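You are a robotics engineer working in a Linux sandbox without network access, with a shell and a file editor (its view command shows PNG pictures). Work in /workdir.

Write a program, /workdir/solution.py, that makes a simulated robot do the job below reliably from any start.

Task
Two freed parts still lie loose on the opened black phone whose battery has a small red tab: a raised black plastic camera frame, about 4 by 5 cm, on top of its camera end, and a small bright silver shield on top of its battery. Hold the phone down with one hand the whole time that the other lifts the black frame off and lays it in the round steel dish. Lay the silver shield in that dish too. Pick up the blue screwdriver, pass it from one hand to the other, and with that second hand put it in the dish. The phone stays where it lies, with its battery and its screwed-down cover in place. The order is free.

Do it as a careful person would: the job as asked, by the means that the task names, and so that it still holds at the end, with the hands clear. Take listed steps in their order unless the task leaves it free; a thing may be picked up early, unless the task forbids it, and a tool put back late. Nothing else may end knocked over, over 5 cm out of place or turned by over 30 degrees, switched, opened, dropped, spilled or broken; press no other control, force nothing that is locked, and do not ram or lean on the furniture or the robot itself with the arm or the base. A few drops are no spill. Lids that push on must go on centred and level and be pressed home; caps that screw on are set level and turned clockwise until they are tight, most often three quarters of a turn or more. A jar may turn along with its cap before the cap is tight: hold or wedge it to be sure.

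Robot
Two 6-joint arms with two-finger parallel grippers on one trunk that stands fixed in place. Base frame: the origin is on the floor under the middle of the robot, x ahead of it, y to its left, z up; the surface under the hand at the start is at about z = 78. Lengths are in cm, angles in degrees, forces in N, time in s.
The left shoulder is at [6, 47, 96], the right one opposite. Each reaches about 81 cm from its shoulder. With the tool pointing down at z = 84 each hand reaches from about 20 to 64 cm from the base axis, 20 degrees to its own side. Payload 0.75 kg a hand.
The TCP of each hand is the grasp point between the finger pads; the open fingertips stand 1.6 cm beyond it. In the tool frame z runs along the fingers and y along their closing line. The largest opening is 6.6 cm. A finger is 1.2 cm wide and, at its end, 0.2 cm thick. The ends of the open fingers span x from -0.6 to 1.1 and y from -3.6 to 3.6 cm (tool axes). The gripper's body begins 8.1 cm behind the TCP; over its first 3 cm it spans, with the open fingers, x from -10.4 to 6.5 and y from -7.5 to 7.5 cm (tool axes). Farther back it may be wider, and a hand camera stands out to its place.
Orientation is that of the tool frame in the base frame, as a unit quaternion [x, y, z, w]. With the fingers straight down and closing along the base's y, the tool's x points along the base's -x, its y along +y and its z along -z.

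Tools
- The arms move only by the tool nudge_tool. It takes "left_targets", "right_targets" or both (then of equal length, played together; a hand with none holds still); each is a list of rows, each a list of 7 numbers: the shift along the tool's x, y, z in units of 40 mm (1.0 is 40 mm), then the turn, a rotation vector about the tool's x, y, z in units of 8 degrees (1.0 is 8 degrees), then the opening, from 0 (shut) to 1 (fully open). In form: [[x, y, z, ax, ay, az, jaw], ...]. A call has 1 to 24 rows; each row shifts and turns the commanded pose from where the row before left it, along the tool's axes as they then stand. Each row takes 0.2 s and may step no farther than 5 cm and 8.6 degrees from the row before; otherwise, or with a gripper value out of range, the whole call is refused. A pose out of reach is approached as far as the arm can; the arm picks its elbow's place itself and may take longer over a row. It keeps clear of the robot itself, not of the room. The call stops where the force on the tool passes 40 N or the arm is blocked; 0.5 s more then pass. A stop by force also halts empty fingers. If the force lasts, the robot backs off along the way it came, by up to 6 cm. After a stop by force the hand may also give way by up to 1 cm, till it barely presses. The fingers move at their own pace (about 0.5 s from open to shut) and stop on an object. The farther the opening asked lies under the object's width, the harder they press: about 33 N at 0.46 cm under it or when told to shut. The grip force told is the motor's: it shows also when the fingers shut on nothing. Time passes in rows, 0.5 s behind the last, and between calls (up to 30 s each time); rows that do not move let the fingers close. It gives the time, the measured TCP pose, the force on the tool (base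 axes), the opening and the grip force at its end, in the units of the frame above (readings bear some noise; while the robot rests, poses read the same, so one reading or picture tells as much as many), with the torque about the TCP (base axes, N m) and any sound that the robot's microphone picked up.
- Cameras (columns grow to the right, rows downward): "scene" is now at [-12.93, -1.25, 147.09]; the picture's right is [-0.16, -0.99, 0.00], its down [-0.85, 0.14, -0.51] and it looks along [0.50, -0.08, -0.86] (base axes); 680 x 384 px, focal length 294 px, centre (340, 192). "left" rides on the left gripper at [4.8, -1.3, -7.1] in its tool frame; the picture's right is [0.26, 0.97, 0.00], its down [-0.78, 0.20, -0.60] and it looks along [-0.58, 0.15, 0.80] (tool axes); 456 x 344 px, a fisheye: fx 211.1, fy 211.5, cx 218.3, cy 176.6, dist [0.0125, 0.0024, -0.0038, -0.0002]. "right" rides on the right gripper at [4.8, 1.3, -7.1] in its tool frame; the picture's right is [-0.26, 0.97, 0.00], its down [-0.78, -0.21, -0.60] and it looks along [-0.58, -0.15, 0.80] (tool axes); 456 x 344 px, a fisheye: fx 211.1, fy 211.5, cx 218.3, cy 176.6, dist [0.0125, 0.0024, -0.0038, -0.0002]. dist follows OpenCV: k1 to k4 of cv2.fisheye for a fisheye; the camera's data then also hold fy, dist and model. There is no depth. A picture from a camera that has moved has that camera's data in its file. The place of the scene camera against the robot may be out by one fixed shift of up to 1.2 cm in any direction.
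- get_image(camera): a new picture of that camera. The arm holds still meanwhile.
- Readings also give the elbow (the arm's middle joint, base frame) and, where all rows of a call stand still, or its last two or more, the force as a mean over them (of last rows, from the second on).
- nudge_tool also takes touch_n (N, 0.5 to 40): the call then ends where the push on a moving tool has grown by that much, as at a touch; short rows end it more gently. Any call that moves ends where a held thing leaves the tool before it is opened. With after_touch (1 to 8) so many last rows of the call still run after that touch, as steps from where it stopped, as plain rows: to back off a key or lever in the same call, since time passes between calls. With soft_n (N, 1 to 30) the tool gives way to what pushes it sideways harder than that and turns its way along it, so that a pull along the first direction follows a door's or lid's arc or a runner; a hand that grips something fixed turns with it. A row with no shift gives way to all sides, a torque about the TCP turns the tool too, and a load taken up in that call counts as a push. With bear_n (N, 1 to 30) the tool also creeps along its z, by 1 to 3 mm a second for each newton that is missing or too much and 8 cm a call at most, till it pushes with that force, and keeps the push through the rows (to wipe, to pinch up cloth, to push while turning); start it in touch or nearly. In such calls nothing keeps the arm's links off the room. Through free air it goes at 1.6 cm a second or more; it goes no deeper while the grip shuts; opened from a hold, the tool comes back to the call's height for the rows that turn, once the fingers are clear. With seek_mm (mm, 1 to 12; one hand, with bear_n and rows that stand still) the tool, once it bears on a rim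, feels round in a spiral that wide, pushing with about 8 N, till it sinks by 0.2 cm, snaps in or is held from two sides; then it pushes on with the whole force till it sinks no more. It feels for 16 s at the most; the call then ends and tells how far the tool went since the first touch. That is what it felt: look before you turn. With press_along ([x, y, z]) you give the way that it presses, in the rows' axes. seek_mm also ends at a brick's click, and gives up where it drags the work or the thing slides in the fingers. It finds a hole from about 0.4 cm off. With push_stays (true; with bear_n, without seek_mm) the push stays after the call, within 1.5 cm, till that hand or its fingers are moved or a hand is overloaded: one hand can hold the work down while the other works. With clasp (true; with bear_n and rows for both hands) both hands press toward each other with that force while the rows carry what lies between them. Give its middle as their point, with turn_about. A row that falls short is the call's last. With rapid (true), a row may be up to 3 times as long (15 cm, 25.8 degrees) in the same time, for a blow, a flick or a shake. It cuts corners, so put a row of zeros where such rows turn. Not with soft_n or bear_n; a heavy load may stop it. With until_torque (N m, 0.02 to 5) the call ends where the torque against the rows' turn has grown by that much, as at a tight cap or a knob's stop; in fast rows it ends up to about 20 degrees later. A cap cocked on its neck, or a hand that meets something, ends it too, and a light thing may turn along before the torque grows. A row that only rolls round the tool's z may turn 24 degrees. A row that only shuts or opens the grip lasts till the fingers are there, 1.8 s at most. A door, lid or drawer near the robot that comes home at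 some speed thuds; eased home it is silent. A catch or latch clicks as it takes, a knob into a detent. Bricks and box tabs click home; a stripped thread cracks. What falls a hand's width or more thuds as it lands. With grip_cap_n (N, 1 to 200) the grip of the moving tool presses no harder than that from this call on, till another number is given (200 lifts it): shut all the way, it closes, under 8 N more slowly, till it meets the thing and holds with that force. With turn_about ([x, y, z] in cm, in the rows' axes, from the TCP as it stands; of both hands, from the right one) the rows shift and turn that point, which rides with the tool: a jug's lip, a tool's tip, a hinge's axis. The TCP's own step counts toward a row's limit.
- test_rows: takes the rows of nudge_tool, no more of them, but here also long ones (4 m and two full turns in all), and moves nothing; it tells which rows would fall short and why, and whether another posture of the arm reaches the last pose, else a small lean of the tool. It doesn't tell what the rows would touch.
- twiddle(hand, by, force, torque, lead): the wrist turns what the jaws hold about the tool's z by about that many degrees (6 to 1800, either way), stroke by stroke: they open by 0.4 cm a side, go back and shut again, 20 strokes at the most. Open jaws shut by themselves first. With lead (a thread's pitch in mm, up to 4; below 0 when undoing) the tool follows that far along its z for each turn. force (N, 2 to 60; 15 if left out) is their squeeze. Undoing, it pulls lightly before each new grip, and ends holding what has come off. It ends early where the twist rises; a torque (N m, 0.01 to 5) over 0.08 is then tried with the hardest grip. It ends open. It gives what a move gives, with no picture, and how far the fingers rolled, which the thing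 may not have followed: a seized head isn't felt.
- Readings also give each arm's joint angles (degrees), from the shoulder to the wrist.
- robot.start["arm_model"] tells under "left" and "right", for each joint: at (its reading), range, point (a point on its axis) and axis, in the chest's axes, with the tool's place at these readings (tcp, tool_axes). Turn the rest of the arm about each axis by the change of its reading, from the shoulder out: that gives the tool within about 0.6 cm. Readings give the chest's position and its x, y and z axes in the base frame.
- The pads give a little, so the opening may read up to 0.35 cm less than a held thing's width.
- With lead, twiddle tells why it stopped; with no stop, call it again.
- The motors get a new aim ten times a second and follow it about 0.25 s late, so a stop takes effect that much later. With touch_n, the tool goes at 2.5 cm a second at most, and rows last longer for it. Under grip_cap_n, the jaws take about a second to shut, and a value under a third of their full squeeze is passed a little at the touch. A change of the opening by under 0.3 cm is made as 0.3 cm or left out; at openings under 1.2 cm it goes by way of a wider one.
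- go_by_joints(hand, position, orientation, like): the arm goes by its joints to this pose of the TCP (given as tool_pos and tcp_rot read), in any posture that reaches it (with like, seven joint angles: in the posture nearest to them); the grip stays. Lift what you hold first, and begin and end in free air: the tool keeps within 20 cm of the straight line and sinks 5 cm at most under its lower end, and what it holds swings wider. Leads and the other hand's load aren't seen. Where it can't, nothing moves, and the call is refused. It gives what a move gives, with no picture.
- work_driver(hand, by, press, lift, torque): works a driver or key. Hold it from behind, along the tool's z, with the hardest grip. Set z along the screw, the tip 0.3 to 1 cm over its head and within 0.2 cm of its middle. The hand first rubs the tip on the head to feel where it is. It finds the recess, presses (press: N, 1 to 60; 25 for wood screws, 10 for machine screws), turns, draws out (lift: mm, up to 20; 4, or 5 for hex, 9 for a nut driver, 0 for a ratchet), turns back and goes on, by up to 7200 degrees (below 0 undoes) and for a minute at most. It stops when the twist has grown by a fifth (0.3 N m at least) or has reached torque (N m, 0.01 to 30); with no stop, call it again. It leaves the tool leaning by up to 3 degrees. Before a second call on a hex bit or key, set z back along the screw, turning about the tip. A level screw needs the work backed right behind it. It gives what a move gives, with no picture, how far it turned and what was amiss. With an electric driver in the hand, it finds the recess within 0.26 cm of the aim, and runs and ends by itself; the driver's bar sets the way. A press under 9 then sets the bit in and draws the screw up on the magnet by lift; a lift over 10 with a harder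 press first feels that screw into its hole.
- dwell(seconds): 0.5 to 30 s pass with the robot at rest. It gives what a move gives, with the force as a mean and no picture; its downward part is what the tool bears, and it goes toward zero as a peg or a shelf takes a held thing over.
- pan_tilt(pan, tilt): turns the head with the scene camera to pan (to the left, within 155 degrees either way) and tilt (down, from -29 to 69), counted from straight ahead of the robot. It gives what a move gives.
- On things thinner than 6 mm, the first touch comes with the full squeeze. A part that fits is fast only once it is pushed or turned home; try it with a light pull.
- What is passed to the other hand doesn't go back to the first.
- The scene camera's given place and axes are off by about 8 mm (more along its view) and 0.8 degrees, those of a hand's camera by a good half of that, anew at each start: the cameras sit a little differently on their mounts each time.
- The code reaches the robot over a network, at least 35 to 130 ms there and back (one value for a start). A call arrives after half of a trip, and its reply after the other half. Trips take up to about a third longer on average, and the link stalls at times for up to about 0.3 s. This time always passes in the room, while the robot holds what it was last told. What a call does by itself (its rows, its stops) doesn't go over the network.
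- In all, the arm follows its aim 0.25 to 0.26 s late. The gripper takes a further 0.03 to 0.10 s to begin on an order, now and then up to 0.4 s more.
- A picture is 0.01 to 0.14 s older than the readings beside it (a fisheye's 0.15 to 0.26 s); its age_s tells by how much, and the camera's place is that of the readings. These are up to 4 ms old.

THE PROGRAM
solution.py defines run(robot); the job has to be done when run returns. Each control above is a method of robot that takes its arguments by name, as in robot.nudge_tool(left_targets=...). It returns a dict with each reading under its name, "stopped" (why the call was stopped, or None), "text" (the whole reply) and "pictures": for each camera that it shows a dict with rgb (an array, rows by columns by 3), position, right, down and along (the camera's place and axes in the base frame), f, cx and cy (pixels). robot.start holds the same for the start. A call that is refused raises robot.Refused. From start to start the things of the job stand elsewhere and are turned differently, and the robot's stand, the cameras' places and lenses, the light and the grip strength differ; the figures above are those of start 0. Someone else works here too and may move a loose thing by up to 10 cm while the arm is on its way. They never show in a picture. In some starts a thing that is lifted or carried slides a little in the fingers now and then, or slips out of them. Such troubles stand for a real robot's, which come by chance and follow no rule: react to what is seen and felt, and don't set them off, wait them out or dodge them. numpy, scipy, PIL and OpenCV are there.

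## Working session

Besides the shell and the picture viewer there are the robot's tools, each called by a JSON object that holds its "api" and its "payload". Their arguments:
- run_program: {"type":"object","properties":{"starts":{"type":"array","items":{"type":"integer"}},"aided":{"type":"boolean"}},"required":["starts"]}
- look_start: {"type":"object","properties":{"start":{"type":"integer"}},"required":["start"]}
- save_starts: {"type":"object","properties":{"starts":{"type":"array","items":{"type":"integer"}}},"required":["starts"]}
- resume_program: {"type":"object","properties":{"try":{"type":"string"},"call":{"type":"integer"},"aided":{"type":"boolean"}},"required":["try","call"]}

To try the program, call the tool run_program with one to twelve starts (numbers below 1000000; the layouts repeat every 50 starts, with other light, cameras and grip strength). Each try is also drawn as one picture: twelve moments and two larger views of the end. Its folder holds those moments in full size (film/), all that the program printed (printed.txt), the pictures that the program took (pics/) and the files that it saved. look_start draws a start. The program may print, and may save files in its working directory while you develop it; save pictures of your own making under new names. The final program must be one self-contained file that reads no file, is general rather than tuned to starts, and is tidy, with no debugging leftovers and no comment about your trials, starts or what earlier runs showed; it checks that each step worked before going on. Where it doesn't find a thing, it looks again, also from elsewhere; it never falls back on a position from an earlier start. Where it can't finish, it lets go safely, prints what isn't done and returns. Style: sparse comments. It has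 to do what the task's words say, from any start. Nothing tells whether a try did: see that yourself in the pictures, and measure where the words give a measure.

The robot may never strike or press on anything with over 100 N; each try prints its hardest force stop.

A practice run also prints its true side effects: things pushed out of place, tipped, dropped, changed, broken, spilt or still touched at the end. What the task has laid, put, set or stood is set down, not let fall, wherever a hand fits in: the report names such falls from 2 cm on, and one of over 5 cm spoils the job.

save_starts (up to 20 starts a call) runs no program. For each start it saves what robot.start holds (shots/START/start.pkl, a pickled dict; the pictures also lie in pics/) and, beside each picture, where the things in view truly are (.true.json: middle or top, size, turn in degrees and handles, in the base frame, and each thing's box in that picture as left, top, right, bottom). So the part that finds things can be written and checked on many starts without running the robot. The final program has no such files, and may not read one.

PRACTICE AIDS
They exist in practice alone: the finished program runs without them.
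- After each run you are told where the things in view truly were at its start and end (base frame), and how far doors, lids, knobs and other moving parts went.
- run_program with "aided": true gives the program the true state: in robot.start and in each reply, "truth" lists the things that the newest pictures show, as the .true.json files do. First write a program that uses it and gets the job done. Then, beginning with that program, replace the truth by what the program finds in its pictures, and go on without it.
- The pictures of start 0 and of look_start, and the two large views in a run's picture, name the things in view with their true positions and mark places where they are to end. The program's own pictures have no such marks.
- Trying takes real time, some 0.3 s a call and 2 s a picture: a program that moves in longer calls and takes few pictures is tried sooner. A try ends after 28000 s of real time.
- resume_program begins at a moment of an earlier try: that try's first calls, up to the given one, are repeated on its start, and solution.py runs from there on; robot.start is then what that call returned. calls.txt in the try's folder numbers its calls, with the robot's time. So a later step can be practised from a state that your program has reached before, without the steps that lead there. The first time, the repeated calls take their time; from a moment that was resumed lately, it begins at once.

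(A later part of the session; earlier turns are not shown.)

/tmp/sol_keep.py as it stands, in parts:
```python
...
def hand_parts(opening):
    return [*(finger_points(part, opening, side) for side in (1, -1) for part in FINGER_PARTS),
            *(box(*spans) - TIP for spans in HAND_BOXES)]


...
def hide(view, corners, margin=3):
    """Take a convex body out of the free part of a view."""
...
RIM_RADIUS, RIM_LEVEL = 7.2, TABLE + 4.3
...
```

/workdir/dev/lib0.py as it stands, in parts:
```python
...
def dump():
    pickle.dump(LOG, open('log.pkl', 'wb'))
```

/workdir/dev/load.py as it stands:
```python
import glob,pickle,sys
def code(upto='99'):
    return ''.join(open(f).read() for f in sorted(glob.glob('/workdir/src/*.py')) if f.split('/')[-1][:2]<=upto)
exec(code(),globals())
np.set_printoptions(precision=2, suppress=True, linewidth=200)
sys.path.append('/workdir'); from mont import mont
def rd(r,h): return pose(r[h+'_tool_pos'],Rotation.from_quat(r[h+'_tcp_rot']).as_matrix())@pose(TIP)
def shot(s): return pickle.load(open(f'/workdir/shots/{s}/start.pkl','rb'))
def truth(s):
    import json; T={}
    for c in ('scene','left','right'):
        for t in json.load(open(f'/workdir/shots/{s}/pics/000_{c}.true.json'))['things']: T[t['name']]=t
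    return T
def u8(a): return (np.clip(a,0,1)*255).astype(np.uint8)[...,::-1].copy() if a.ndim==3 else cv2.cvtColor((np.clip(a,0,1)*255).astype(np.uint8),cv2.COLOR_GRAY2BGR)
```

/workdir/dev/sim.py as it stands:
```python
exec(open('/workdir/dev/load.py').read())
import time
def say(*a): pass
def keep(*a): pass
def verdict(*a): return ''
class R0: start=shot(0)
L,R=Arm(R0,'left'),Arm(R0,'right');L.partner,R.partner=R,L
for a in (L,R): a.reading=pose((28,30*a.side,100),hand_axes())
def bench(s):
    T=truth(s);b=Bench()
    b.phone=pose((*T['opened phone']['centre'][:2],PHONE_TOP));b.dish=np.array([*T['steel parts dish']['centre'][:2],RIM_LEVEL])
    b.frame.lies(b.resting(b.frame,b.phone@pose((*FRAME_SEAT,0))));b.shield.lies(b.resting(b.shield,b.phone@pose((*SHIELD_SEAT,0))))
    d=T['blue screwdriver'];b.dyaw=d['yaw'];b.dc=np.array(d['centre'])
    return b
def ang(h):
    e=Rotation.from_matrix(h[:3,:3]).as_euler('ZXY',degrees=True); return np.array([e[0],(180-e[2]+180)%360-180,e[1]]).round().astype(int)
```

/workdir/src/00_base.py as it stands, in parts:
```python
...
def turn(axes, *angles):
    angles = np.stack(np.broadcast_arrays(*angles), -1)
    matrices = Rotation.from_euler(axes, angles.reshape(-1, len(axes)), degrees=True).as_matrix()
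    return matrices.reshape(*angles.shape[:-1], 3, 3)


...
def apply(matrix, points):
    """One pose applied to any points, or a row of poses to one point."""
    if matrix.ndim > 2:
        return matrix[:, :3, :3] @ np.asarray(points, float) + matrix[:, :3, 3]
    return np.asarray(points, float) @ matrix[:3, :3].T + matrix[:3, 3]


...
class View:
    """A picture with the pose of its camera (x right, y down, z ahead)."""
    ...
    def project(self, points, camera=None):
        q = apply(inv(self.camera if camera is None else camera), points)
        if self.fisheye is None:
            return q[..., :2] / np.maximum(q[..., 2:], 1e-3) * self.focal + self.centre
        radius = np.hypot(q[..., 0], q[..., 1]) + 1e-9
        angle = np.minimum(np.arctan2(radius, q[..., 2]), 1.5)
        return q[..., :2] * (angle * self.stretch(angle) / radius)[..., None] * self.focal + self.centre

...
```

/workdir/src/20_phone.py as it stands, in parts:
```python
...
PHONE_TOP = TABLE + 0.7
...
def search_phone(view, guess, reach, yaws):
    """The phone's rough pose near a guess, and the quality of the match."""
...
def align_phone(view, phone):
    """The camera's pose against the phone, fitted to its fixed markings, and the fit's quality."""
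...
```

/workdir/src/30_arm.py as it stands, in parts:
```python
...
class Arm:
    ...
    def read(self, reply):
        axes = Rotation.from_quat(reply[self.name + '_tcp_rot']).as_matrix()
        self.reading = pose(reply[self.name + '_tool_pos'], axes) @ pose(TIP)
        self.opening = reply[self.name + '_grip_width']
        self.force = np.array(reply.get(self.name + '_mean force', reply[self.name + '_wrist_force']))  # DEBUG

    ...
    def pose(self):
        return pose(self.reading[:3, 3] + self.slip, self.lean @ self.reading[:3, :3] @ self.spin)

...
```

```bash
cd /workdir && grep -h "EXP hover" runs/051_*/log.txt | awk '{print $4,$6,$8}' | sort | awk '{a[$1]=a[$1]" "$2} END{for(k in a) print k,a[k]}'; grep -n -E "TROUBLE|track silver|grasp " runs/051_start85/log.txt | cut -c1-190 | sed -n 1,90p
```

```text
silver  82.82/83.0 82.91/83.0 82.96/83.1 82.99/83.1 83.00/83.1 83.03/83.1 83.04/83.3 83.11/83.3 83.42/83.6 83.56/83.8 83.74/83.9
black  82.81/83.0 82.95/83.1 82.97/83.0 83.10/83.2 83.22/83.4 83.24/83.4 83.30/83.4 83.34/83.5 83.37/83.5 83.62/83.8 84.46/84.7 84.71/84.9
blue  z z z z z z z z z z z z
33: 23 grasp right black frame 3.3 Grasp(x=0, yaw=0, pitch=35, width=4.0, opening=5.8, way_out=array([0., 0., 1.]))
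87: 61 track silver shield [39.82 -0.57 78.75] -2 up [0. 0.] score 3.76 ERR [ 0.02  0.1  -0.05] yaw -3 (tilt 0)
88: 61 track silver shield [39.82 -0.57 78.75] 178 up [0. 0.] score 3.76 ERR [ 0.02  0.1  -0.05] yaw 177 (tilt 0)
89: 61 grasp right silver shield 3.0 Grasp(x=-0.7, yaw=0, pitch=45, width=1.8, opening=3.6, way_out=array([0., 0., 1.]))
94: 64 track silver shield [39.96 -0.57 78.75] 0 up [0. 0.] score 3.6 ERR [ 0.16  0.09 -0.05] yaw -1 (tilt 0)
99: 67 track silver shield [39.96 -0.64 78.75] -2 up [0. 0.] score 3.76 ERR [ 0.16  0.02 -0.05] yaw -3 (tilt 0)
104: 70 track silver shield [40.03 -0.64 78.75] 0 up [0. 0.] score 3.88 ERR [ 0.23  0.02 -0.05] yaw -1 (tilt 0)
113: 79 TROUBLE the silver shield slipped out of the right hand
119: 84 track silver shield [60.16 -6.4  78.25] 40 up [0. 0.] score 1.69 ERR [12.42 -3.74 -0.35] yaw 15 (tilt 17)
120: 84 track silver shield [60.16 -6.4  78.25] -140 up [0. 0.] score 1.69 ERR [12.42 -3.74 -0.35] yaw 195 (tilt 17)
125: 87 track silver shield [60.6  -2.44 78.25] 129 up [0. 0.] score 1.67 ERR [12.76  0.24 -0.35] yaw 104 (tilt 17)
126: 87 track silver shield [60.6  -2.44 78.25] -51 up [0. 0.] score 1.67 ERR [12.76  0.24 -0.35] yaw -76 (tilt 17)
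133: 90 track silver shield [62.56 -1.08 78.25] 115 up [0. 0.] score 0.67 ERR [14.52  1.59 -0.35] yaw 90 (tilt 17)
134: 90 track silver shield [62.15 -0.14 78.28] -61 up [-0.    0.03] score 0.61 ERR [14.11  2.54 -0.32] yaw -86 (tilt 17)
141: 93 track silver shield [40.41 -1.16 78.75] 91 up [0. 0.] score 1.67 ERR [-8.49  1.8   0.15] yaw 66 (tilt 17)
142: 93 track silver shield [40.41 -1.16 78.75] -89 up [0. 0.] score 1.67 ERR [-8.49  1.8   0.15] yaw 246 (tilt 17)
147: 96 track silver shield [48.67 -3.28 78.74] 20 up [-0.19  0.36] score 1.1 ERR [-0.23 -0.32  0.14] yaw -5 (tilt 17)
148: 96 track silver shield [48.71 -3.22 78.61] -158 up [ 0.23 -0.14] score 2.9 ERR [-0.19 -0.26  0.01] yaw 176 (tilt 17)
153: 99 track silver shield [59.27 -8.85 78.76] 1 up [-0.11 -0.31] score 1.54 ERR [10.44 -5.5   0.16] yaw -24 (tilt 17)
154: 99 track silver shield [59.27 -8.85 78.76] -179 up [0.11 0.31] score 1.54 ERR [10.44 -5.5   0.16] yaw 155 (tilt 17)
159:102 track silver shield [48.82 -3.17 78.57] 23 up [-0.25 -0.  ] score 1.97 ERR [-0.08 -0.21 -0.03] yaw -2 (tilt 17)
160:102 track silver shield [48.82 -3.17 78.57] -157 up [0.25 0.  ] score 1.97 ERR [-0.08 -0.21 -0.03] yaw 177 (tilt 17)
161:102 grasp right silver shield 8.0 Grasp(x=0.7, yaw=180, pitch=35, width=1.8, opening=3.6, way_out=array([0., 0., 1.]))
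168:105 track silver shield [48.61 -3.37 78.55] -155 up [ 0.14 -0.25] score 1.75 ERR [-0.29 -0.41 -0.05] yaw 179 (tilt 17)
169:105 TROUBLE the silver shield is no longer where it was
177:110 track silver shield [42.4   0.34 78.75] 89 up [0. 0.] score 1.5 ERR [-6.5   3.3   0.15] yaw 64 (tilt 17)
178:110 track silver shield [42.4   0.34 78.75] -91 up [0. 0.] score 1.5 ERR [-6.5   3.3   0.15] yaw 244 (tilt 17)
183:113 track silver shield [48.67 -3.13 78.7 ] 27 up [-0.23  0.14] score 1.95 ERR [-0.24 -0.17  0.1 ] yaw 1 (tilt 17)
184:113 track silver shield [48.67 -3.13 78.7 ] -153 up [ 0.23 -0.14] score 1.95 ERR [-0.24 -0.17  0.1 ] yaw 181 (tilt 17)
189:116 track silver shield [61.25 -2.98 78.25] 128 up [0. 0.] score 1.64 ERR [12.79  0.18 -0.35] yaw 103 (tilt 17)
190:116 track silver shield [61.25 -2.98 78.25] -52 up [0. 0.] score 1.64 ERR [12.79  0.18 -0.35] yaw -77 (tilt 17)
195:119 track silver shield [42.49  1.44 78.75] 122 up [0. 0.] score 0.18 ERR [-6.41  4.4   0.15] yaw 97 (tilt 17)
196:119 track silver shield [42.49  1.44 78.75] -58 up [0. 0.] score 0.18 ERR [-6.41  4.4   0.15] yaw -83 (tilt 17)
201:122 track silver shield [38.43  1.95 78.75] 105 up [0. 0.] score 0.34 ERR [-10.47   4.91   0.15] yaw 80 (tilt 17)
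202:122 track silver shield [38.43  1.95 78.75] -75 up [0. 0.] score 0.34 ERR [-10.47   4.91   0.15] yaw 259 (tilt 17)
207:125 track silver shield [56.1  -5.18 78.65] 31 up [0. 0.] score 0.14 ERR [ 7.64 -2.02  0.05] yaw 6 (tilt 17)
208:125 track silver shield [56.06 -5.1  78.7 ] -152 up [ 0.03 -0.  ] score 0.15 ERR [ 7.6  -1.94  0.1 ] yaw 183 (tilt 17)
213:128 track silver shield [60.93 -2.85 78.25] 127 up [0. 0.] score 1.94 ERR [12.67  0.43 -0.35] yaw 102 (tilt 17)
214:128 track silver shield [60.93 -2.85 78.25] -53 up [0. 0.] score 1.94 ERR [12.67  0.43 -0.35] yaw -78 (tilt 17)
215:128 TROUBLE the silver shield was not found
223:133 track silver shield [42.41  0.34 78.75] 89 up [0. 0.] score 1.43 ERR [-6.5   3.3   0.15] yaw 64 (tilt 17)
224:133 track silver shield [42.41  0.34 78.75] -91 up [0. 0.] score 1.43 ERR [-6.5   3.3   0.15] yaw 244 (tilt 17)
229:136 track silver shield [48.81 -3.16 78.59] 22 up [-0.25 -0.01] score 2.03 ERR [-0.09 -0.2  -0.01] yaw -3 (tilt 17)
230:136 track silver shield [48.81 -3.16 78.59] -158 up [0.25 0.01] score 2.03 ERR [-0.09 -0.2  -0.01] yaw 176 (tilt 17)
235:139 track silver shield [56.7  -0.06 78.65] 30 up [-0.03  0.37] score 1.52 ERR [8.21 3.08 0.05] yaw 4 (tilt 17)
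236:139 track silver shield [56.84  0.12 78.58] -146 up [ 0.16 -0.04] score 1.55 ERR [ 8.34  3.26 -0.02] yaw 188 (tilt 17)
241:142 track silver shield [42.21  1.32 78.75] 105 up [0. 0.] score 0.16 ERR [-6.69  4.28  0.15] yaw 80 (tilt 17)
242:142 track silver shield [42.21  1.32 78.75] -75 up [0. 0.] score 0.16 ERR [-6.69  4.28  0.15] yaw 260 (tilt 17)
247:145 track silver shield [37.9   1.84 78.75] 92 up [0. 0.] score 0.49 ERR [-11.01   4.8    0.15] yaw 67 (tilt 17)
248:145 track silver shield [37.9   1.84 78.75] -88 up [0. 0.] score 0.49 ERR [-11.01   4.8    0.15] yaw 247 (tilt 17)
253:148 track silver shield [56.27 -5.29 78.65] 37 up [0. 0.] score 0.14 ERR [ 7.77 -2.15  0.05] yaw 12 (tilt 17)
254:148 track silver shield [56.27 -5.29 78.65] -143 up [0. 0.] score 0.14 ERR [ 7.77 -2.15  0.05] yaw 192 (tilt 17)
259:151 track silver shield [60.99 -3.03 78.25] 127 up [0. 0.] score 1.92 ERR [12.74  0.29 -0.35] yaw 102 (tilt 17)
260:151 track silver shield [60.99 -3.03 78.25] -53 up [0. 0.] score 1.92 ERR [12.74  0.29 -0.35] yaw -78 (tilt 17)
261:151 TROUBLE the silver shield was not found
269:156 track silver shield [41.66  0.19 78.75] 91 up [0. 0.] score 1.4 ERR [-7.24  3.15  0.15] yaw 66 (tilt 17)
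270:156 track silver shield [41.66  0.19 78.75] -89 up [0. 0.] score 1.4 ERR [-7.24  3.15  0.15] yaw 246 (tilt 17)
275:159 track silver shield [39.83  5.66 78.05] 61 up [0. 0.] score 0.22 ERR [-9.07  8.62 -0.55] yaw 36 (tilt 17)
276:159 track silver shield [39.83  5.66 78.05] -119 up [0. 0.] score 0.22 ERR [-9.07  8.62 -0.55] yaw 216 (tilt 17)
281:162 track silver shield [60.43 -2.71 78.45] 129 up [-0.01  0.22] score 1.24 ERR [11.99  0.43 -0.15] yaw 103 (tilt 17)
282:162 track silver shield [60.43 -2.71 78.45] -51 up [ 0.01 -0.22] score 1.24 ERR [11.99  0.43 -0.15] yaw -76 (tilt 17)
287:165 track silver shield [42.27  1.34 78.75] 105 up [0. 0.] score 0.15 ERR [-6.63  4.3   0.15] yaw 80 (tilt 17)
288:165 track silver shield [42.27  1.34 78.75] -75 up [0. 0.] score 0.15 ERR [-6.63  4.3   0.15] yaw 260 (tilt 17)
293:168 track silver shield [37.71  2.79 78.75] 103 up [0. 0.] score 0.31 ERR [-11.19   5.75   0.15] yaw 77 (tilt 17)
294:168 track silver shield [37.51  2.65 78.75] -68 up [0. 0.] score 0.28 ERR [-11.39   5.61   0.15] yaw 267 (tilt 17)
299:171 track silver shield [46.99 -4.45 78.61] 139 up [ 0.18 -0.2 ] score 0.13 ERR [-1.91 -1.49  0.01] yaw 114 (tilt 17)
300:171 track silver shield [46.99 -4.45 78.61] -41 up [-0.18  0.2 ] score 0.13 ERR [-1.91 -1.49  0.01] yaw -65 (tilt 17)
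305:174 track silver shield [60.97 -2.99 78.25] 127 up [0. 0.] score 1.73 ERR [12.71  0.29 -0.35] yaw 102 (tilt 17)
306:174 track silver shield [60.97 -2.99 78.25] -53 up [0. 0.] score 1.73 ERR [12.71  0.29 -0.35] yaw -78 (tilt 17)
307:174 TROUBLE the silver shield was not found
315:179 track silver shield [48.66 -3.27 78.61] 23 up [-0.22  0.16] score 2.9 ERR [-0.24 -0.31  0.01] yaw -1 (tilt 17)
316:179 track silver shield [48.68 -3.29 78.66] -157 up [ 0.23 -0.14] score 2.96 ERR [-0.22 -0.33  0.06] yaw 178 (tilt 17)
321:182 track silver shield [39.25  5.68 78.05] 111 up [0. 0.] score 0.2 ERR [-9.65  8.64 -0.55] yaw 86 (tilt 17)
322:182 track silver shield [39.25  5.68 78.05] -69 up [0. 0.] score 0.2 ERR [-9.65  8.64 -0.55] yaw 265 (tilt 17)
327:185 track silver shield [61.01 -2.64 78.25] 127 up [0. 0.] score 1.68 ERR [12.55  0.51 -0.35] yaw 102 (tilt 17)
328:185 track silver shield [61.01 -2.64 78.25] -53 up [0. 0.] score 1.68 ERR [12.55  0.51 -0.35] yaw -78 (tilt 17)
333:188 track silver shield [42.55  1.56 78.75] 121 up [0. 0.] score 0.18 ERR [-6.35  4.52  0.15] yaw 96 (tilt 17)
334:188 track silver shield [42.55  1.56 78.75] -59 up [0. 0.] score 0.18 ERR [-6.35  4.52  0.15] yaw -84 (tilt 17)
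339:191 track silver shield [37.9   0.8  78.75] 91 up [0. 0.] score 0.59 ERR [-11.01   3.76   0.15] yaw 66 (tilt 17)
340:191 track silver shield [37.9   0.8  78.75] -89 up [0. 0.] score 0.59 ERR [-11.01   3.76   0.15] yaw 246 (tilt 17)
345:194 track silver shield [46.91 -4.61 78.55] 127 up [ 0.18 -0.14] score 0.14 ERR [-1.99 -1.65 -0.05] yaw 101 (tilt 17)
346:194 track silver shield [46.91 -4.61 78.55] -53 up [-0.18  0.14] score 0.14 ERR [-1.99 -1.65 -0.05] yaw -78 (tilt 17)
351:197 track silver shield [60.93 -2.91 78.25] 128 up [0. 0.] score 1.87 ERR [12.65  0.39 -0.35] yaw 103 (tilt 17)
352:197 track silver shield [60.93 -2.91 78.25] -52 up [0. 0.] score 1.87 ERR [12.65  0.39 -0.35] yaw -77 (tilt 17)
353:197 grasp right silver shield 8.6 Grasp(x=0.7, yaw=180, pitch=30, width=1.8, opening=3.6, way_out=array([0., 0., 1.]))
360:200 track silver shield [48.71 -3.2  78.61] -156 up [ 0.23 -0.15] score 2.95 ERR [-0.19 -0.24  0.01] yaw 179 (tilt 17)
367:203 track silver shield [48.21 -3.32 78.72] -151 up [ 0.25 -0.24] score 2.33 ERR [-0.69 -0.36  0.12] yaw 184 (tilt 17)
375:207 track silver shield [47.3  -3.27 78.75] -166 up [0. 0.] score -0.56 ERR [-1.61 -0.31  0.15] yaw 169 (tilt 17)
376:207 TROUBLE the silver shield is no longer where it was
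385:213 track silver shield [40.76  0.92 78.75] 12 up [0. 0.] score 1.29 ERR [-8.14  3.89  0.15] yaw -13 (tilt 17)
```

```bash
cd /workdir && grep -n "pic " runs/051_start85/log.txt | awk '{print $1,$2,$3,$4}' | sed -n 18,32p | tr '\n' ';'; cat dev/show.py; sed -n 385,470p runs/051_start85/log.txt | grep -E "TROUBLE|track silver|grasp |pic" | cut -c1-160
```

```text
108: 75 pic 17;116: 84 pic 18;122: 87 pic 19;128: 90 pic 20;136: 93 pic 21;144: 96 pic 22;150: 99 pic 23;156:102 pic 24 right;163:105 pic 25 right;172:110 pic 26 right;180:113 pic 27 right;186:116 pic 28 right;192:119 pic 29 right;198:122 pic 30 right;204:125 pic 31 right;import sys,pickle,cv2,numpy as np
sys.path.append('/workdir'); from mont import mont
run=sys.argv[1];K=pickle.load(open(f'/workdir/runs/{run}/kept.pkl','rb'));cols=int(sys.argv[2]);sc=float(sys.argv[3])
ims=[]
for i in (map(int,sys.argv[4:]) if sys.argv[4:] else range(len(K))):
    im=K[i]['picture']['rgb'][...,::-1].copy();cv2.putText(im,f"{i} {K[i]['tag']}",(3,14),0,.5,(0,255,0),1);ims.append(im)
mont(ims,'/workdir/v/a.png',cols,sc)
213 track silver shield [40.76  0.92 78.75] 12 up [0. 0.] score 1.29 ERR [-8.14  3.89  0.15] yaw -13 (tilt 17)
213 track silver shield [40.76  0.92 78.75] -168 up [0. 0.] score 1.29 ERR [-8.14  3.89  0.15] yaw 167 (tilt 17)
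216 pic 58 right
216 track silver shield [39.07  5.58 78.05] 112 up [0. 0.] score 0.28 ERR [-9.83  8.54 -0.55] yaw 87 (tilt 17)
216 track silver shield [39.07  5.58 78.05] -68 up [0. 0.] score 0.28 ERR [-9.83  8.54 -0.55] yaw 266 (tilt 17)
219 pic 59 right
219 track silver shield [60.55 -2.2  78.25] 131 up [0. 0.] score 1.71 ERR [12.14  0.98 -0.35] yaw 106 (tilt 17)
219 track silver shield [60.55 -2.2  78.25] -49 up [0. 0.] score 1.71 ERR [12.14  0.98 -0.35] yaw -74 (tilt 17)
222 pic 60 right
222 track silver shield [42.05  0.57 78.75] 70 up [0. 0.] score 0.41 ERR [-6.86  3.53  0.15] yaw 45 (tilt 17)
222 track silver shield [42.05  0.57 78.75] -110 up [0. 0.] score 0.41 ERR [-6.86  3.53  0.15] yaw 225 (tilt 17)
225 pic 61 right
225 track silver shield [37.66  2.82 78.75] 104 up [0. 0.] score 0.47 ERR [-11.24   5.78   0.15] yaw 78 (tilt 17)
225 track silver shield [37.6   2.77 78.75] -73 up [0. 0.] score 0.48 ERR [-11.3    5.73   0.15] yaw 261 (tilt 17)
228 pic 62 right
228 track silver shield [55.94 -5.04 78.65] 18 up [0. 0.] score 0.13 ERR [ 7.53 -1.86  0.05] yaw -7 (tilt 17)
228 track silver shield [55.75 -4.99 78.67] -157 up [-0.06  0.14] score 0.11 ERR [ 7.34 -1.81  0.07] yaw 177 (tilt 17)
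231 pic 63 right
231 track silver shield [60.68 -2.84 78.25] 128 up [0. 0.] score 1.62 ERR [12.51  0.57 -0.35] yaw 103 (tilt 17)
231 track silver shield [60.68 -2.84 78.25] -52 up [0. 0.] score 1.62 ERR [12.51  0.57 -0.35] yaw -77 (tilt 17)
231 TROUBLE the silver shield was not found
234 pic 64 scene
238 pic 65 right
238 grasp right blue screwdriver 7.0 Grasp(x=2.35, yaw=0, pitch=0, width=0.95, opening=2.75, way_out=array([0., 0., 1.]))
242 pic 66 right
245 pic 67 right
248 pic 68 right
254 pic 69 right
262 pic 70 left
266 pic 71 left
269 pic 72 left
```

```bash
cd /workdir && rm -f v/a.png && python3 dev/show.py 051_start85 3 0.9 18 21 22 24 25 27 && grep -n -E "TROUBLE|track silver|grasp " runs/051_start85/log.txt | cut -c1-170 | tail -42
```

```text
385:213 track silver shield [40.76  0.92 78.75] 12 up [0. 0.] score 1.29 ERR [-8.14  3.89  0.15] yaw -13 (tilt 17)
386:213 track silver shield [40.76  0.92 78.75] -168 up [0. 0.] score 1.29 ERR [-8.14  3.89  0.15] yaw 167 (tilt 17)
391:216 track silver shield [39.07  5.58 78.05] 112 up [0. 0.] score 0.28 ERR [-9.83  8.54 -0.55] yaw 87 (tilt 17)
392:216 track silver shield [39.07  5.58 78.05] -68 up [0. 0.] score 0.28 ERR [-9.83  8.54 -0.55] yaw 266 (tilt 17)
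397:219 track silver shield [60.55 -2.2  78.25] 131 up [0. 0.] score 1.71 ERR [12.14  0.98 -0.35] yaw 106 (tilt 17)
398:219 track silver shield [60.55 -2.2  78.25] -49 up [0. 0.] score 1.71 ERR [12.14  0.98 -0.35] yaw -74 (tilt 17)
403:222 track silver shield [42.05  0.57 78.75] 70 up [0. 0.] score 0.41 ERR [-6.86  3.53  0.15] yaw 45 (tilt 17)
404:222 track silver shield [42.05  0.57 78.75] -110 up [0. 0.] score 0.41 ERR [-6.86  3.53  0.15] yaw 225 (tilt 17)
409:225 track silver shield [37.66  2.82 78.75] 104 up [0. 0.] score 0.47 ERR [-11.24   5.78   0.15] yaw 78 (tilt 17)
410:225 track silver shield [37.6   2.77 78.75] -73 up [0. 0.] score 0.48 ERR [-11.3    5.73   0.15] yaw 261 (tilt 17)
415:228 track silver shield [55.94 -5.04 78.65] 18 up [0. 0.] score 0.13 ERR [ 7.53 -1.86  0.05] yaw -7 (tilt 17)
416:228 track silver shield [55.75 -4.99 78.67] -157 up [-0.06  0.14] score 0.11 ERR [ 7.34 -1.81  0.07] yaw 177 (tilt 17)
421:231 track silver shield [60.68 -2.84 78.25] 128 up [0. 0.] score 1.62 ERR [12.51  0.57 -0.35] yaw 103 (tilt 17)
422:231 track silver shield [60.68 -2.84 78.25] -52 up [0. 0.] score 1.62 ERR [12.51  0.57 -0.35] yaw -77 (tilt 17)
423:231 TROUBLE the silver shield was not found
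434:238 grasp right blue screwdriver 7.0 Grasp(x=2.35, yaw=0, pitch=0, width=0.95, opening=2.75, way_out=array([0., 0., 1.]))
509:300 track silver shield [48.18 -3.49 78.75] 19 up [-0.01  0.37] score 1.05 ERR [-0.72 -0.53  0.15] yaw -5 (tilt 17)
510:300 track silver shield [48.65 -3.3  78.66] -157 up [ 0.23 -0.14] score 2.93 ERR [-0.26 -0.34  0.06] yaw 178 (tilt 17)
515:303 track silver shield [39.08  5.61 78.05] 105 up [0. 0.] score 0.26 ERR [-9.82  8.57 -0.55] yaw 80 (tilt 17)
516:303 track silver shield [39.08  5.61 78.05] -75 up [0. 0.] score 0.26 ERR [-9.82  8.57 -0.55] yaw 260 (tilt 17)
521:306 track silver shield [59.09 -8.51 79.25] 128 up [0. 0.] score 1.26 ERR [10.65 -5.34  0.65] yaw 103 (tilt 17)
522:306 track silver shield [59.09 -8.51 79.25] -52 up [0. 0.] score 1.26 ERR [10.65 -5.34  0.65] yaw -76 (tilt 17)
527:309 track silver shield [42.4   0.34 78.75] 89 up [0. 0.] score 0.52 ERR [-6.5   3.3   0.15] yaw 64 (tilt 17)
528:309 track silver shield [42.4   0.34 78.75] -91 up [0. 0.] score 0.52 ERR [-6.5   3.3   0.15] yaw 244 (tilt 17)
533:312 track silver shield [36.34  0.85 78.75] 55 up [0. 0.] score 0.58 ERR [-12.56   3.81   0.15] yaw 30 (tilt 17)
534:312 track silver shield [36.34  0.85 78.75] -125 up [0. 0.] score 0.58 ERR [-12.56   3.81   0.15] yaw 210 (tilt 17)
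539:315 track silver shield [54.9  -4.55 79.25] 19 up [0. 0.] score 0.31 ERR [ 6.46 -1.38  0.65] yaw -6 (tilt 17)
540:315 track silver shield [54.9  -4.55 79.25] -161 up [0. 0.] score 0.31 ERR [ 6.46 -1.38  0.65] yaw 173 (tilt 17)
545:318 track silver shield [57.04 -0.46 78.34] 129 up [0.05 0.  ] score 1.83 ERR [ 8.72  2.82 -0.26] yaw 103 (tilt 17)
546:318 track silver shield [57.08 -0.36 78.38] -53 up [0.   0.16] score 2.06 ERR [ 8.76  2.93 -0.22] yaw -77 (tilt 17)
547:318 grasp right silver shield 9.1 Grasp(x=0.7, yaw=180, pitch=30, width=1.8, opening=3.6, way_out=array([0., 0., 1.]))
554:321 track silver shield [48.68 -3.28 78.63] -156 up [ 0.23 -0.15] score 2.75 ERR [-0.22 -0.31  0.03] yaw 179 (tilt 17)
561:324 track silver shield [48.81 -3.19 78.61] -156 up [ 0.23 -0.15] score 2.92 ERR [-0.1  -0.23  0.01] yaw 179 (tilt 17)
568:327 track silver shield [48.81 -3.19 78.61] -155 up [ 0.23 -0.15] score 2.95 ERR [-0.1  -0.23  0.01] yaw 180 (tilt 17)
576:336 TROUBLE the silver shield slipped out of the right hand
584:341 track silver shield [48.79 -3.14 78.65] 27 up [-0.2   0.35] score 2.54 ERR [-0.31 -0.28  0.05] yaw -1 (tilt 16)
585:341 track silver shield [48.89 -3.   78.56] -151 up [ 0.23 -0.14] score 3.63 ERR [-0.21 -0.14 -0.04] yaw 179 (tilt 16)
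586:341 grasp right silver shield 7.5 Grasp(x=0.7, yaw=180, pitch=30, width=1.8, opening=3.6, way_out=array([0., 0., 1.]))
593:344 track silver shield [48.97 -3.03 78.6 ] -151 up [ 0.23 -0.15] score 3.36 ERR [-0.13 -0.16 -0.  ] yaw 180 (tilt 16)
600:347 track silver shield [49.04 -2.92 78.55] -150 up [ 0.23 -0.15] score 3.29 ERR [-0.06 -0.06 -0.05] yaw 181 (tilt 16)
607:350 track silver shield [49.01 -3.09 78.53] -151 up [ 0.14 -0.25] score 1.76 ERR [-0.09 -0.23 -0.07] yaw 179 (tilt 16)
634:373 track silver shield [62.82 -4.18 78.25] -134 up [0. 0.] score 2.81 ERR [ 0.4   0.34 -0.25] yaw 178 (tilt 0)
```

View /workdir/v/a.png

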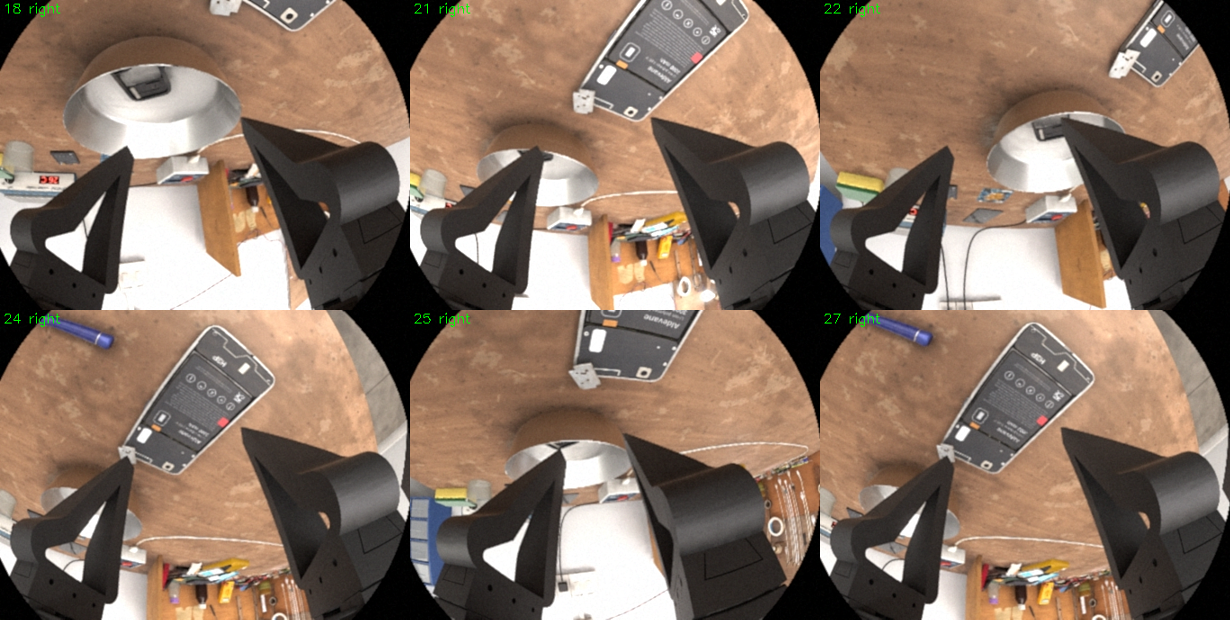

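```bash
cd /workdir && cat dev/h20.py | head -30; cat dev/h21.py | head -40; ls dev
```

```text
exec(open('/workdir/dev/sim.py').read())
Frame.pitch=float(sys.argv[1]); Frame.tilt_cost=float(sys.argv[2])
if len(sys.argv)>4: Frame.grips=[g for g in Frame.grips if g[1]==90]
res=[]
for s in range(0,40,int(sys.argv[3])):
    b=bench(s);T=b.frame
    for a in (L,R): a.reading=pose((28,30*a.side,100),hand_axes()); a.opening=6.6
    st=lambda arm:0.75*max(0,across(T.guess-arm.shoulder)-50)**2+max(0,across(b.dish-arm.shoulder)-62)**2
    arm=min((L,R),key=st)
    c,h=b.holding(arm.partner)
    if h is None: print(s,'no hold'); continue
    arm.partner.reading=h; arm.partner.opening=0
    cost,g=b.picking(arm,T,T.grips,lambda held,w:b.laying(arm,T,held,w+0.7)[0])
    if g is None: print(s,'no grasp'); continue
    hand=b.pinch(T,g)[0]; held=inv(hand)@T.pose
    lc,lh=b.laying(arm,T,held,g.width+0.7)
    tilt=np.degrees(np.arccos(min(1,abs((lh@held)[2,2]))))
    apart=arm.partner.space().query(apply(hand,hand_points(g.opening)))[0].min()
    print(s,arm.name[0],f'd{across(b.dish-arm.shoulder):.0f} r{across(T.guess-b.dish):.0f} hold {c:.1f} {ang(h)} apart {apart:.1f} | x{g.x} {g.yaw} p{g.pitch} e{arm.effort(hand):.1f} | lay {lc:.1f} {ang(lh)} e{arm.effort(lh):.1f} tilt {tilt:.0f} z {(lh@held)[2,3]:.1f}',flush=True)
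    res.append((tilt,arm.effort(lh),apart))
print(np.mean(res,0))
import glob,re,sys,numpy as np
R={}
for f in sorted(sum((glob.glob(f'/workdir/runs/{p}*/log.txt') for p in sys.argv[1:]),[])):
    g=None;n=0
    for l in open(f):
        if 'TROUBLE' in l or ' lay ' in l: break
        m=re.search(r'grasp (\w+) black.*yaw=(\d+), pitch=(\S+),',l)
        if m: g=(m[1],m[2])
        m=re.search(r'track black.*ERR \[(.*?)\] yaw (\S+)',l)
        if m and g:
            n+=1
            if n==3: R.setdefault(g,[]).append([*map(float,m[1].split()),float(m[2])])
for k,v in R.items(): print(k,len(v),np.mean(v,0).round(2),np.std(v,0).round(2))
V.pkl
a1.py
a10.py
a2.py
a3.py
a4.py
a5.py
a6.py
a7.py
a8.py
a9.py
b1.py
b2.py
b3.py
c1.py
c2.py
c3.py
c4.py
c5.py
c6.py
cam.py
cred.py
d1.py
debug.py
dz.py
dz2.py
e1.py
e10.py
e2.py
e20.py
e21.py
e22.py
e23.py
e24.py
e25.py
e26.py
e27.py
e28.py
e29.py
e3.py
e4.py
e5.py
e6.py
e7.py
e8.py
e9.py
ed.py
f1.py
f2.py
f3.py
fing.py
fix.py
g1.py
g2.py
g3.py
h1.py
h10.py
h11.py
h12.py
h13.py
h14.py
h15.py
h16.py
h17.py
h18.py
h19.py
h2.py
h20.py
h21.py
h22.py
h3.py
h4.py
h5.py
h6.py
h7.py
h8.py
h9.py
kin.py
lib0.py
load.py
mkx.py
mounts.pkl
moved.py
pick.py
plot.py
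r1.py
reg.py
scores.py
show.py
sim.py
slips.py
sum.py
tilts.py
tmpl.npy
x1.py
x2.py
zoom.py
```

```bash
cd /workdir && cat dev/sim.py; cat dev/tilts.py | head -20; cat dev/h19.py | head -40; cat dev/h16.py | head -30
```

```text
exec(open('/workdir/dev/load.py').read())
import time
def say(*a): pass
def keep(*a): pass
def verdict(*a): return ''
class R0: start=shot(0)
L,R=Arm(R0,'left'),Arm(R0,'right');L.partner,R.partner=R,L
for a in (L,R): a.reading=pose((28,30*a.side,100),hand_axes())
def bench(s):
    T=truth(s);b=Bench()
    b.phone=pose((*T['opened phone']['centre'][:2],PHONE_TOP));b.dish=np.array([*T['steel parts dish']['centre'][:2],RIM_LEVEL])
    b.frame.lies(b.resting(b.frame,b.phone@pose((*FRAME_SEAT,0))));b.shield.lies(b.resting(b.shield,b.phone@pose((*SHIELD_SEAT,0))))
    d=T['blue screwdriver'];b.dyaw=d['yaw'];b.dc=np.array(d['centre'])
    return b
def ang(h):
    e=Rotation.from_matrix(h[:3,:3]).as_euler('ZXY',degrees=True); return np.array([e[0],(180-e[2]+180)%360-180,e[1]]).round().astype(int)
exec(open('/workdir/dev/load.py').read())
import re
rows=[]
for f in sorted(sum((glob.glob(f'/workdir/runs/{p}*/log.txt') for p in sys.argv[2:]),[])):
    Ls=open(f).read().split('\n'); name=sys.argv[1]
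    for i,l in enumerate(Ls):
        g=re.search(r'grasp (\w+) .*'+name+r'.*x=(.*?), yaw=(.*?), pitch=(.*?), width=(.*?),',l)
        if not g: continue
        lay=None;res='ok';moves=0;row=''
        for m in Ls[i+1:]:
            a=re.search(r' lay \S+ \[(.*?)\]',m)
            if a and lay is None: lay=list(map(int,a[1].split()))
            if lay and ' move ' in m: moves+=1
            r=re.search(r'row \d+',m)
            if r: row=r[0]
            if 'TROUBLE' in m: res=f'SLIP move{moves} {row}' if 'slipped' in m else 'other'; break
            if lay and ' jaw ' in m: break
        if lay is None: continue
        n=hand_axes(*lay)@hand_axes(0,int(g[4])).T@UP
        rows.append((np.degrees(np.arccos(n[2])),f.split('/')[-2],g[1][0],int(g[3]),int(g[4]),lay,res))
exec(open('/workdir/dev/sim.py').read())
rng=np.random.default_rng(0)
name=sys.argv[1]; res=[]
for s in range(0,40,int(sys.argv[2])):
    b=bench(s);T=getattr(b,name)
    for rep in range(3):
        for t in b.things: t.pose=None
        r=rng.uniform(0.5,2.4 if name=='frame' else 3.5 if name=='shield' else 1.2);a=rng.uniform(0,6.28)
        T.lies(b.resting(T,pose(b.dish+(r*np.cos(a),r*np.sin(a),0),turn('z',rng.uniform(0,360)))))
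        out=f'{s} dish {b.dish[:2].round()} off {(T.guess-b.dish)[:2].round(1)} yaw {heading(T.pose[:3,0]):.0f} ';ok=[]
        for arm in (L,R):
            g=next(b.grasps(arm,T,T.grips),None)
            ok.append(g is not None)
            out+=f'| {arm.name[0]} '+('-' if g is None else f'{g[0]:.1f} x{g[1].x} {g[1].yaw} p{g[1].pitch} o{g[1].opening:.1f} ')
        res.append(ok+[any(ok)])
        if len(sys.argv)>3: print(out,flush=True)
print(np.mean(res,0))
exec(open('/workdir/dev/sim.py').read())
J=Job.__new__(Job);J.arms=(L,R);J.holder=J.taker=None
b=bench(10)
for d in (72,74,76,77,78,79,80):
    b.dish=np.array([6+d*.707,47-d*.707,RIM_LEVEL]);b.frame.pose=b.shield.pose=None
    print(d,np.round([c for c,g in b.taking(L)],1))
for s in map(int,sys.argv[1:]):
    b=J.bench=bench(s);D=b.driver
    b.dish=b.dish+(3,-7,0)
    b.frame.lies(b.resting(b.frame,pose(b.dish+(-1,-1,0),turn('z',40))));b.shield.pose=None
    ax=turn('z',b.dyaw-90);D.lies(b.resting(D,pose(b.dc-1.45*ax[:,0],ax)))
    out=f'{s} phone {b.phone[:2,3]} drv {D.guess[:2].round()} {b.dyaw-90:.0f} dish {b.dish[:2].round()} '
    def both():
        o=''
        for arm in J.pickers(D):
            t=b.taking(arm.partner)
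            c,g=b.picking(arm,D,D.giving_grips,lambda held,_:b.meeting(arm,held,t,2)[0])
            o+=f'| {arm.name} {c:.1f} {g and (g.yaw,g.pitch)} '
        return o
    out+=both()
    _,g=b.picking(R,D,D.grips,lambda *a:0)
    R.held=inv(b.pinch(D,g)[0])@D.pose;R.load=D;R.opening=1.0
    h=b.leaving(R);D.lies(b.resting(D,h@R.held));R.load=None;R.opening=6.6
    print(out,' => ',ang(h),round(heading(D.pose[:3,0])),both(),flush=True)
```

```bash
cd /workdir && cat dev/load.py && cat src/20_phone.py | sed -n 1,101p | grep -n "def \|^[A-Z_]* *[=,]" ; cat > dev/t1.py <<'E'
exec(open('/workdir/dev/load.py').read())
out=[]
for f in sorted(glob.glob('/workdir/runs/0[2-5]*/kept.pkl')):
    try: K=pickle.load(open(f,'rb'))
    except Exception: continue
    for i,k in enumerate(K):
        T=k.get('truth') or {}
        if k['tag']=='scene' or 'opened phone' not in T: continue
        for n in ('camera frame','shield can'):
            t=T.get(n)
            if not t or 'tilt' not in t: continue
            d=np.hypot(*(np.array(t['centre'])-T['steel parts dish']['centre'])[:2])
            if t['tilt']>4 and t['centre'][2]<79.2 and d>7 and k['opening']>2.5:
                out.append((f.split('/')[-2],n,i,t['tilt'],t['centre']))
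import collections
C=collections.defaultdict(list)
for r,n,i,tl,c in out: C[r,n].append((i,tl))
for k,v in C.items(): print(k,len(v),sorted(set(t for _,t in v)))
pickle.dump(out,open('/workdir/dev/tilted.pkl','wb'))
E
python3 dev/t1.py
```

```text
import glob,pickle,sys
def code(upto='99'):
    return ''.join(open(f).read() for f in sorted(glob.glob('/workdir/src/*.py')) if f.split('/')[-1][:2]<=upto)
exec(code(),globals())
np.set_printoptions(precision=2, suppress=True, linewidth=200)
sys.path.append('/workdir'); from mont import mont
def rd(r,h): return pose(r[h+'_tool_pos'],Rotation.from_quat(r[h+'_tcp_rot']).as_matrix())@pose(TIP)
def shot(s): return pickle.load(open(f'/workdir/shots/{s}/start.pkl','rb'))
def truth(s):
    import json; T={}
    for c in ('scene','left','right'):
        for t in json.load(open(f'/workdir/shots/{s}/pics/000_{c}.true.json'))['things']: T[t['name']]=t
    return T
def u8(a): return (np.clip(a,0,1)*255).astype(np.uint8)[...,::-1].copy() if a.ndim==3 else cv2.cvtColor((np.clip(a,0,1)*255).astype(np.uint8),cv2.COLOR_GRAY2BGR)
4:PHONE_TOP = TABLE + 0.7
5:PHONE_SHAPE = (0, 0, 7.33, 3.59, 0.9)
6:FRAME_SEAT = (4.93, -0.52)
7:FRAME_SHAPE = (0, 0, 2.85, 2.0, 0.8)
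8:SHIELD_SEAT = (-1.44, -0.02)
9:SHIELD_SHAPE = (0, 0, 1.81, 0.9, 0)
11:PHONE_PATCHES = [
23:PHONE_TRACK = [(-6.5, 3.25), (-6.5, 1.35), (-6.95, 1.03), (-6.95, -0.02),
27:def outside(points, x, y, half_x, half_y, radius):
33:def within(distance, cell):
37:def draw_phone(points, cell, loose_parts=False):
51:def search_phone(view, guess, reach, yaws):
66:def align_phone(view, phone):
('022_start8', 'camera frame') 53 [180]
('026_start6', 'shield can') 40 [180]
('029_start35', 'camera frame') 5 [10]
('029_start7', 'shield can') 9 [180]
('031_start25', 'shield can') 5 [15]
('040_start12', 'shield can') 5 [180]
('040_start18', 'shield can') 13 [180]
('040_start3', 'shield can') 5 [180]
('041_start18', 'shield can') 10 [180]
('041_start21', 'shield can') 20 [180]
('041_start68', 'shield can') 47 [180]
('042_start21', 'shield can') 13 [180]
('042_start29', 'shield can') 47 [180]
('042_start33', 'shield can') 50 [180]
('047_start0', 'camera frame') 10 [10, 18]
('047_start30', 'camera frame') 10 [15]
('047_start5', 'shield can') 10 [177, 179]
('048_start50', 'shield can') 98 [90, 167, 180]
('048_start56', 'shield can') 84 [165, 180]
('048_start77', 'shield can') 44 [90, 180]
('049_start65', 'shield can') 25 [180]
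('051_start85', 'shield can') 70 [15, 16, 17]
```

```bash
cd /workdir && sed -n 51,101p src/20_phone.py && cat > dev/t2.py <<'E'
exec(open('/workdir/dev/load.py').read())
def say(*a): pass
out=pickle.load(open('/workdir/dev/tilted.pkl','rb'))
cases=[];cache={}
for r,n,i,tl,c in out:
    if not (8<tl<40 or 140<tl<172): continue
    K=cache.setdefault(r,None) or pickle.load(open(f'/workdir/runs/{r}/kept.pkl','rb')); cache={r:K}
    k=K[i];T=k['truth']
    v=View(k['picture'],k['camera'])
    for part in hand_parts(k['opening'])[:4]: hide(v,apply(k['pose'],part))
    ph=pose((*T['opened phone']['centre'][:2],PHONE_TOP),turn('z',T['opened phone']['yaw']+90))
    g,_=search_phone(v,ph,4,range(-12,13,4))
    cam,q=align_phone(v,g)
    if q<0.8: continue
    v.camera=ph@cam
    u=v.project(np.array(c))
    if not(0<u[0]<455 and 0<u[1]<343) or v.free[int(u[1]),int(u[0])]<0.5: continue
    cases.append(dict(run=r,name=n,i=i,view=v.__dict__,phone=ph,dish=np.array([*T['steel parts dish']['centre'][:2],RIM_LEVEL]),t=T[n]))
    print(r,n,i,tl,c,round(q,2),flush=True)
pickle.dump(cases,open('/workdir/dev/tilted_cases.pkl','wb'))
E
export OMP_NUM_THREADS=1; python3 dev/t2.py | awk '{print $1,$2}' | sort | uniq -c
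```

```text
def search_phone(view, guess, reach, yaws):
    """The phone's rough pose near a guess, and the quality of the match."""
    cell = 0.25
    template = blur(draw_phone(plane_grid(8, 4.5, cell), cell, True), 1)
    best = (guess, -1)
    for yaw in yaws:
        frame = guess @ pose(axes=turn('z', yaw))
        colour, seen = view.sample(apply(frame, plane_grid(8 + reach, 4.5 + reach, cell)))
        score = correlate(blur(colour.mean(2), 0.8), seen, template)
        _, value, _, (i, j) = cv2.minMaxLoc(score)
        if value > best[1]:
            best = (frame @ pose((i * cell - reach, j * cell - reach, 0)), value)
    return best


def align_phone(view, phone):
    """The camera's pose against the phone, fitted to its fixed markings, and the fit's quality."""
    camera = inv(phone) @ view.camera
    quality = 0
    for cell, sigma, hold in ((0.1, 0.4, 10), (0.1, 0.2, 1), (0.05, 0.09, 0.1)):
        points = plane_grid(7.8, 4.1, cell)
        model = draw_phone(points, cell)
        fixed = ((outside(points, *PHONE_SHAPE) < max(0.1, sigma))
                 & (outside(points, *FRAME_SEAT, *FRAME_SHAPE[2:]) > 0.3)
                 & (outside(points, *SHIELD_SEAT, *SHIELD_SHAPE[2:]) > 0.25))
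        for _ in range(15):
            colour, seen = view.sample(points, camera)
            seen = seen * fixed
            near, wide = (blur(seen, s / cell) + 1e-4 for s in (sigma, 4 * sigma + 0.2))
            use = (seen > 0.5) & (near > 0.6)
            if use.sum() * cell ** 2 < 12:
                return camera, 0
            a, b = (blur(image * seen, sigma / cell) / near - blur(image * seen, (4 * sigma + 0.2) / cell) / wide
                    for image in (colour.mean(2), model))
            quality = np.corrcoef(a[use], b[use])[0, 1]
            a *= b[use].std() / (a[use].std() * max(quality, 0.5) + 1e-6)
            gy, gx = (g[use] for g in np.gradient((a + b) / 2, cell))
            ray = points[use] - camera[:3, 3]
            slope = np.stack([gx, gy, -(gx * ray[:, 0] + gy * ray[:, 1]) / ray[:, 2]], 1)
            jacobian = np.hstack([slope, np.cross(points[use], slope)])
            error = (a - b)[use]
            weighted = jacobian.T / (1 + error ** 2 / (4 * np.mean(error ** 2)))
            normal = weighted @ jacobian
            damping = hold * 0.01 * np.trace(normal[:2, :2]) * np.diag([0, 0, 0.005, 1, 1, 0.1])
            step = np.linalg.lstsq(normal + damping, weighted @ error, rcond=None)[0]
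            camera = pose(step[:3], Rotation.from_rotvec(step[3:]).as_matrix()) @ camera
            if np.abs(step[:3]).max() < 0.003 and np.abs(step[3:]).max() < 4e-4:
                break
    return camera, quality


      2 031_start25 shield
      2 047_start0 camera
      2 047_start30 camera
      9 048_start50 shield
      3 048_start56 shield
     26 051_start85 shield
```

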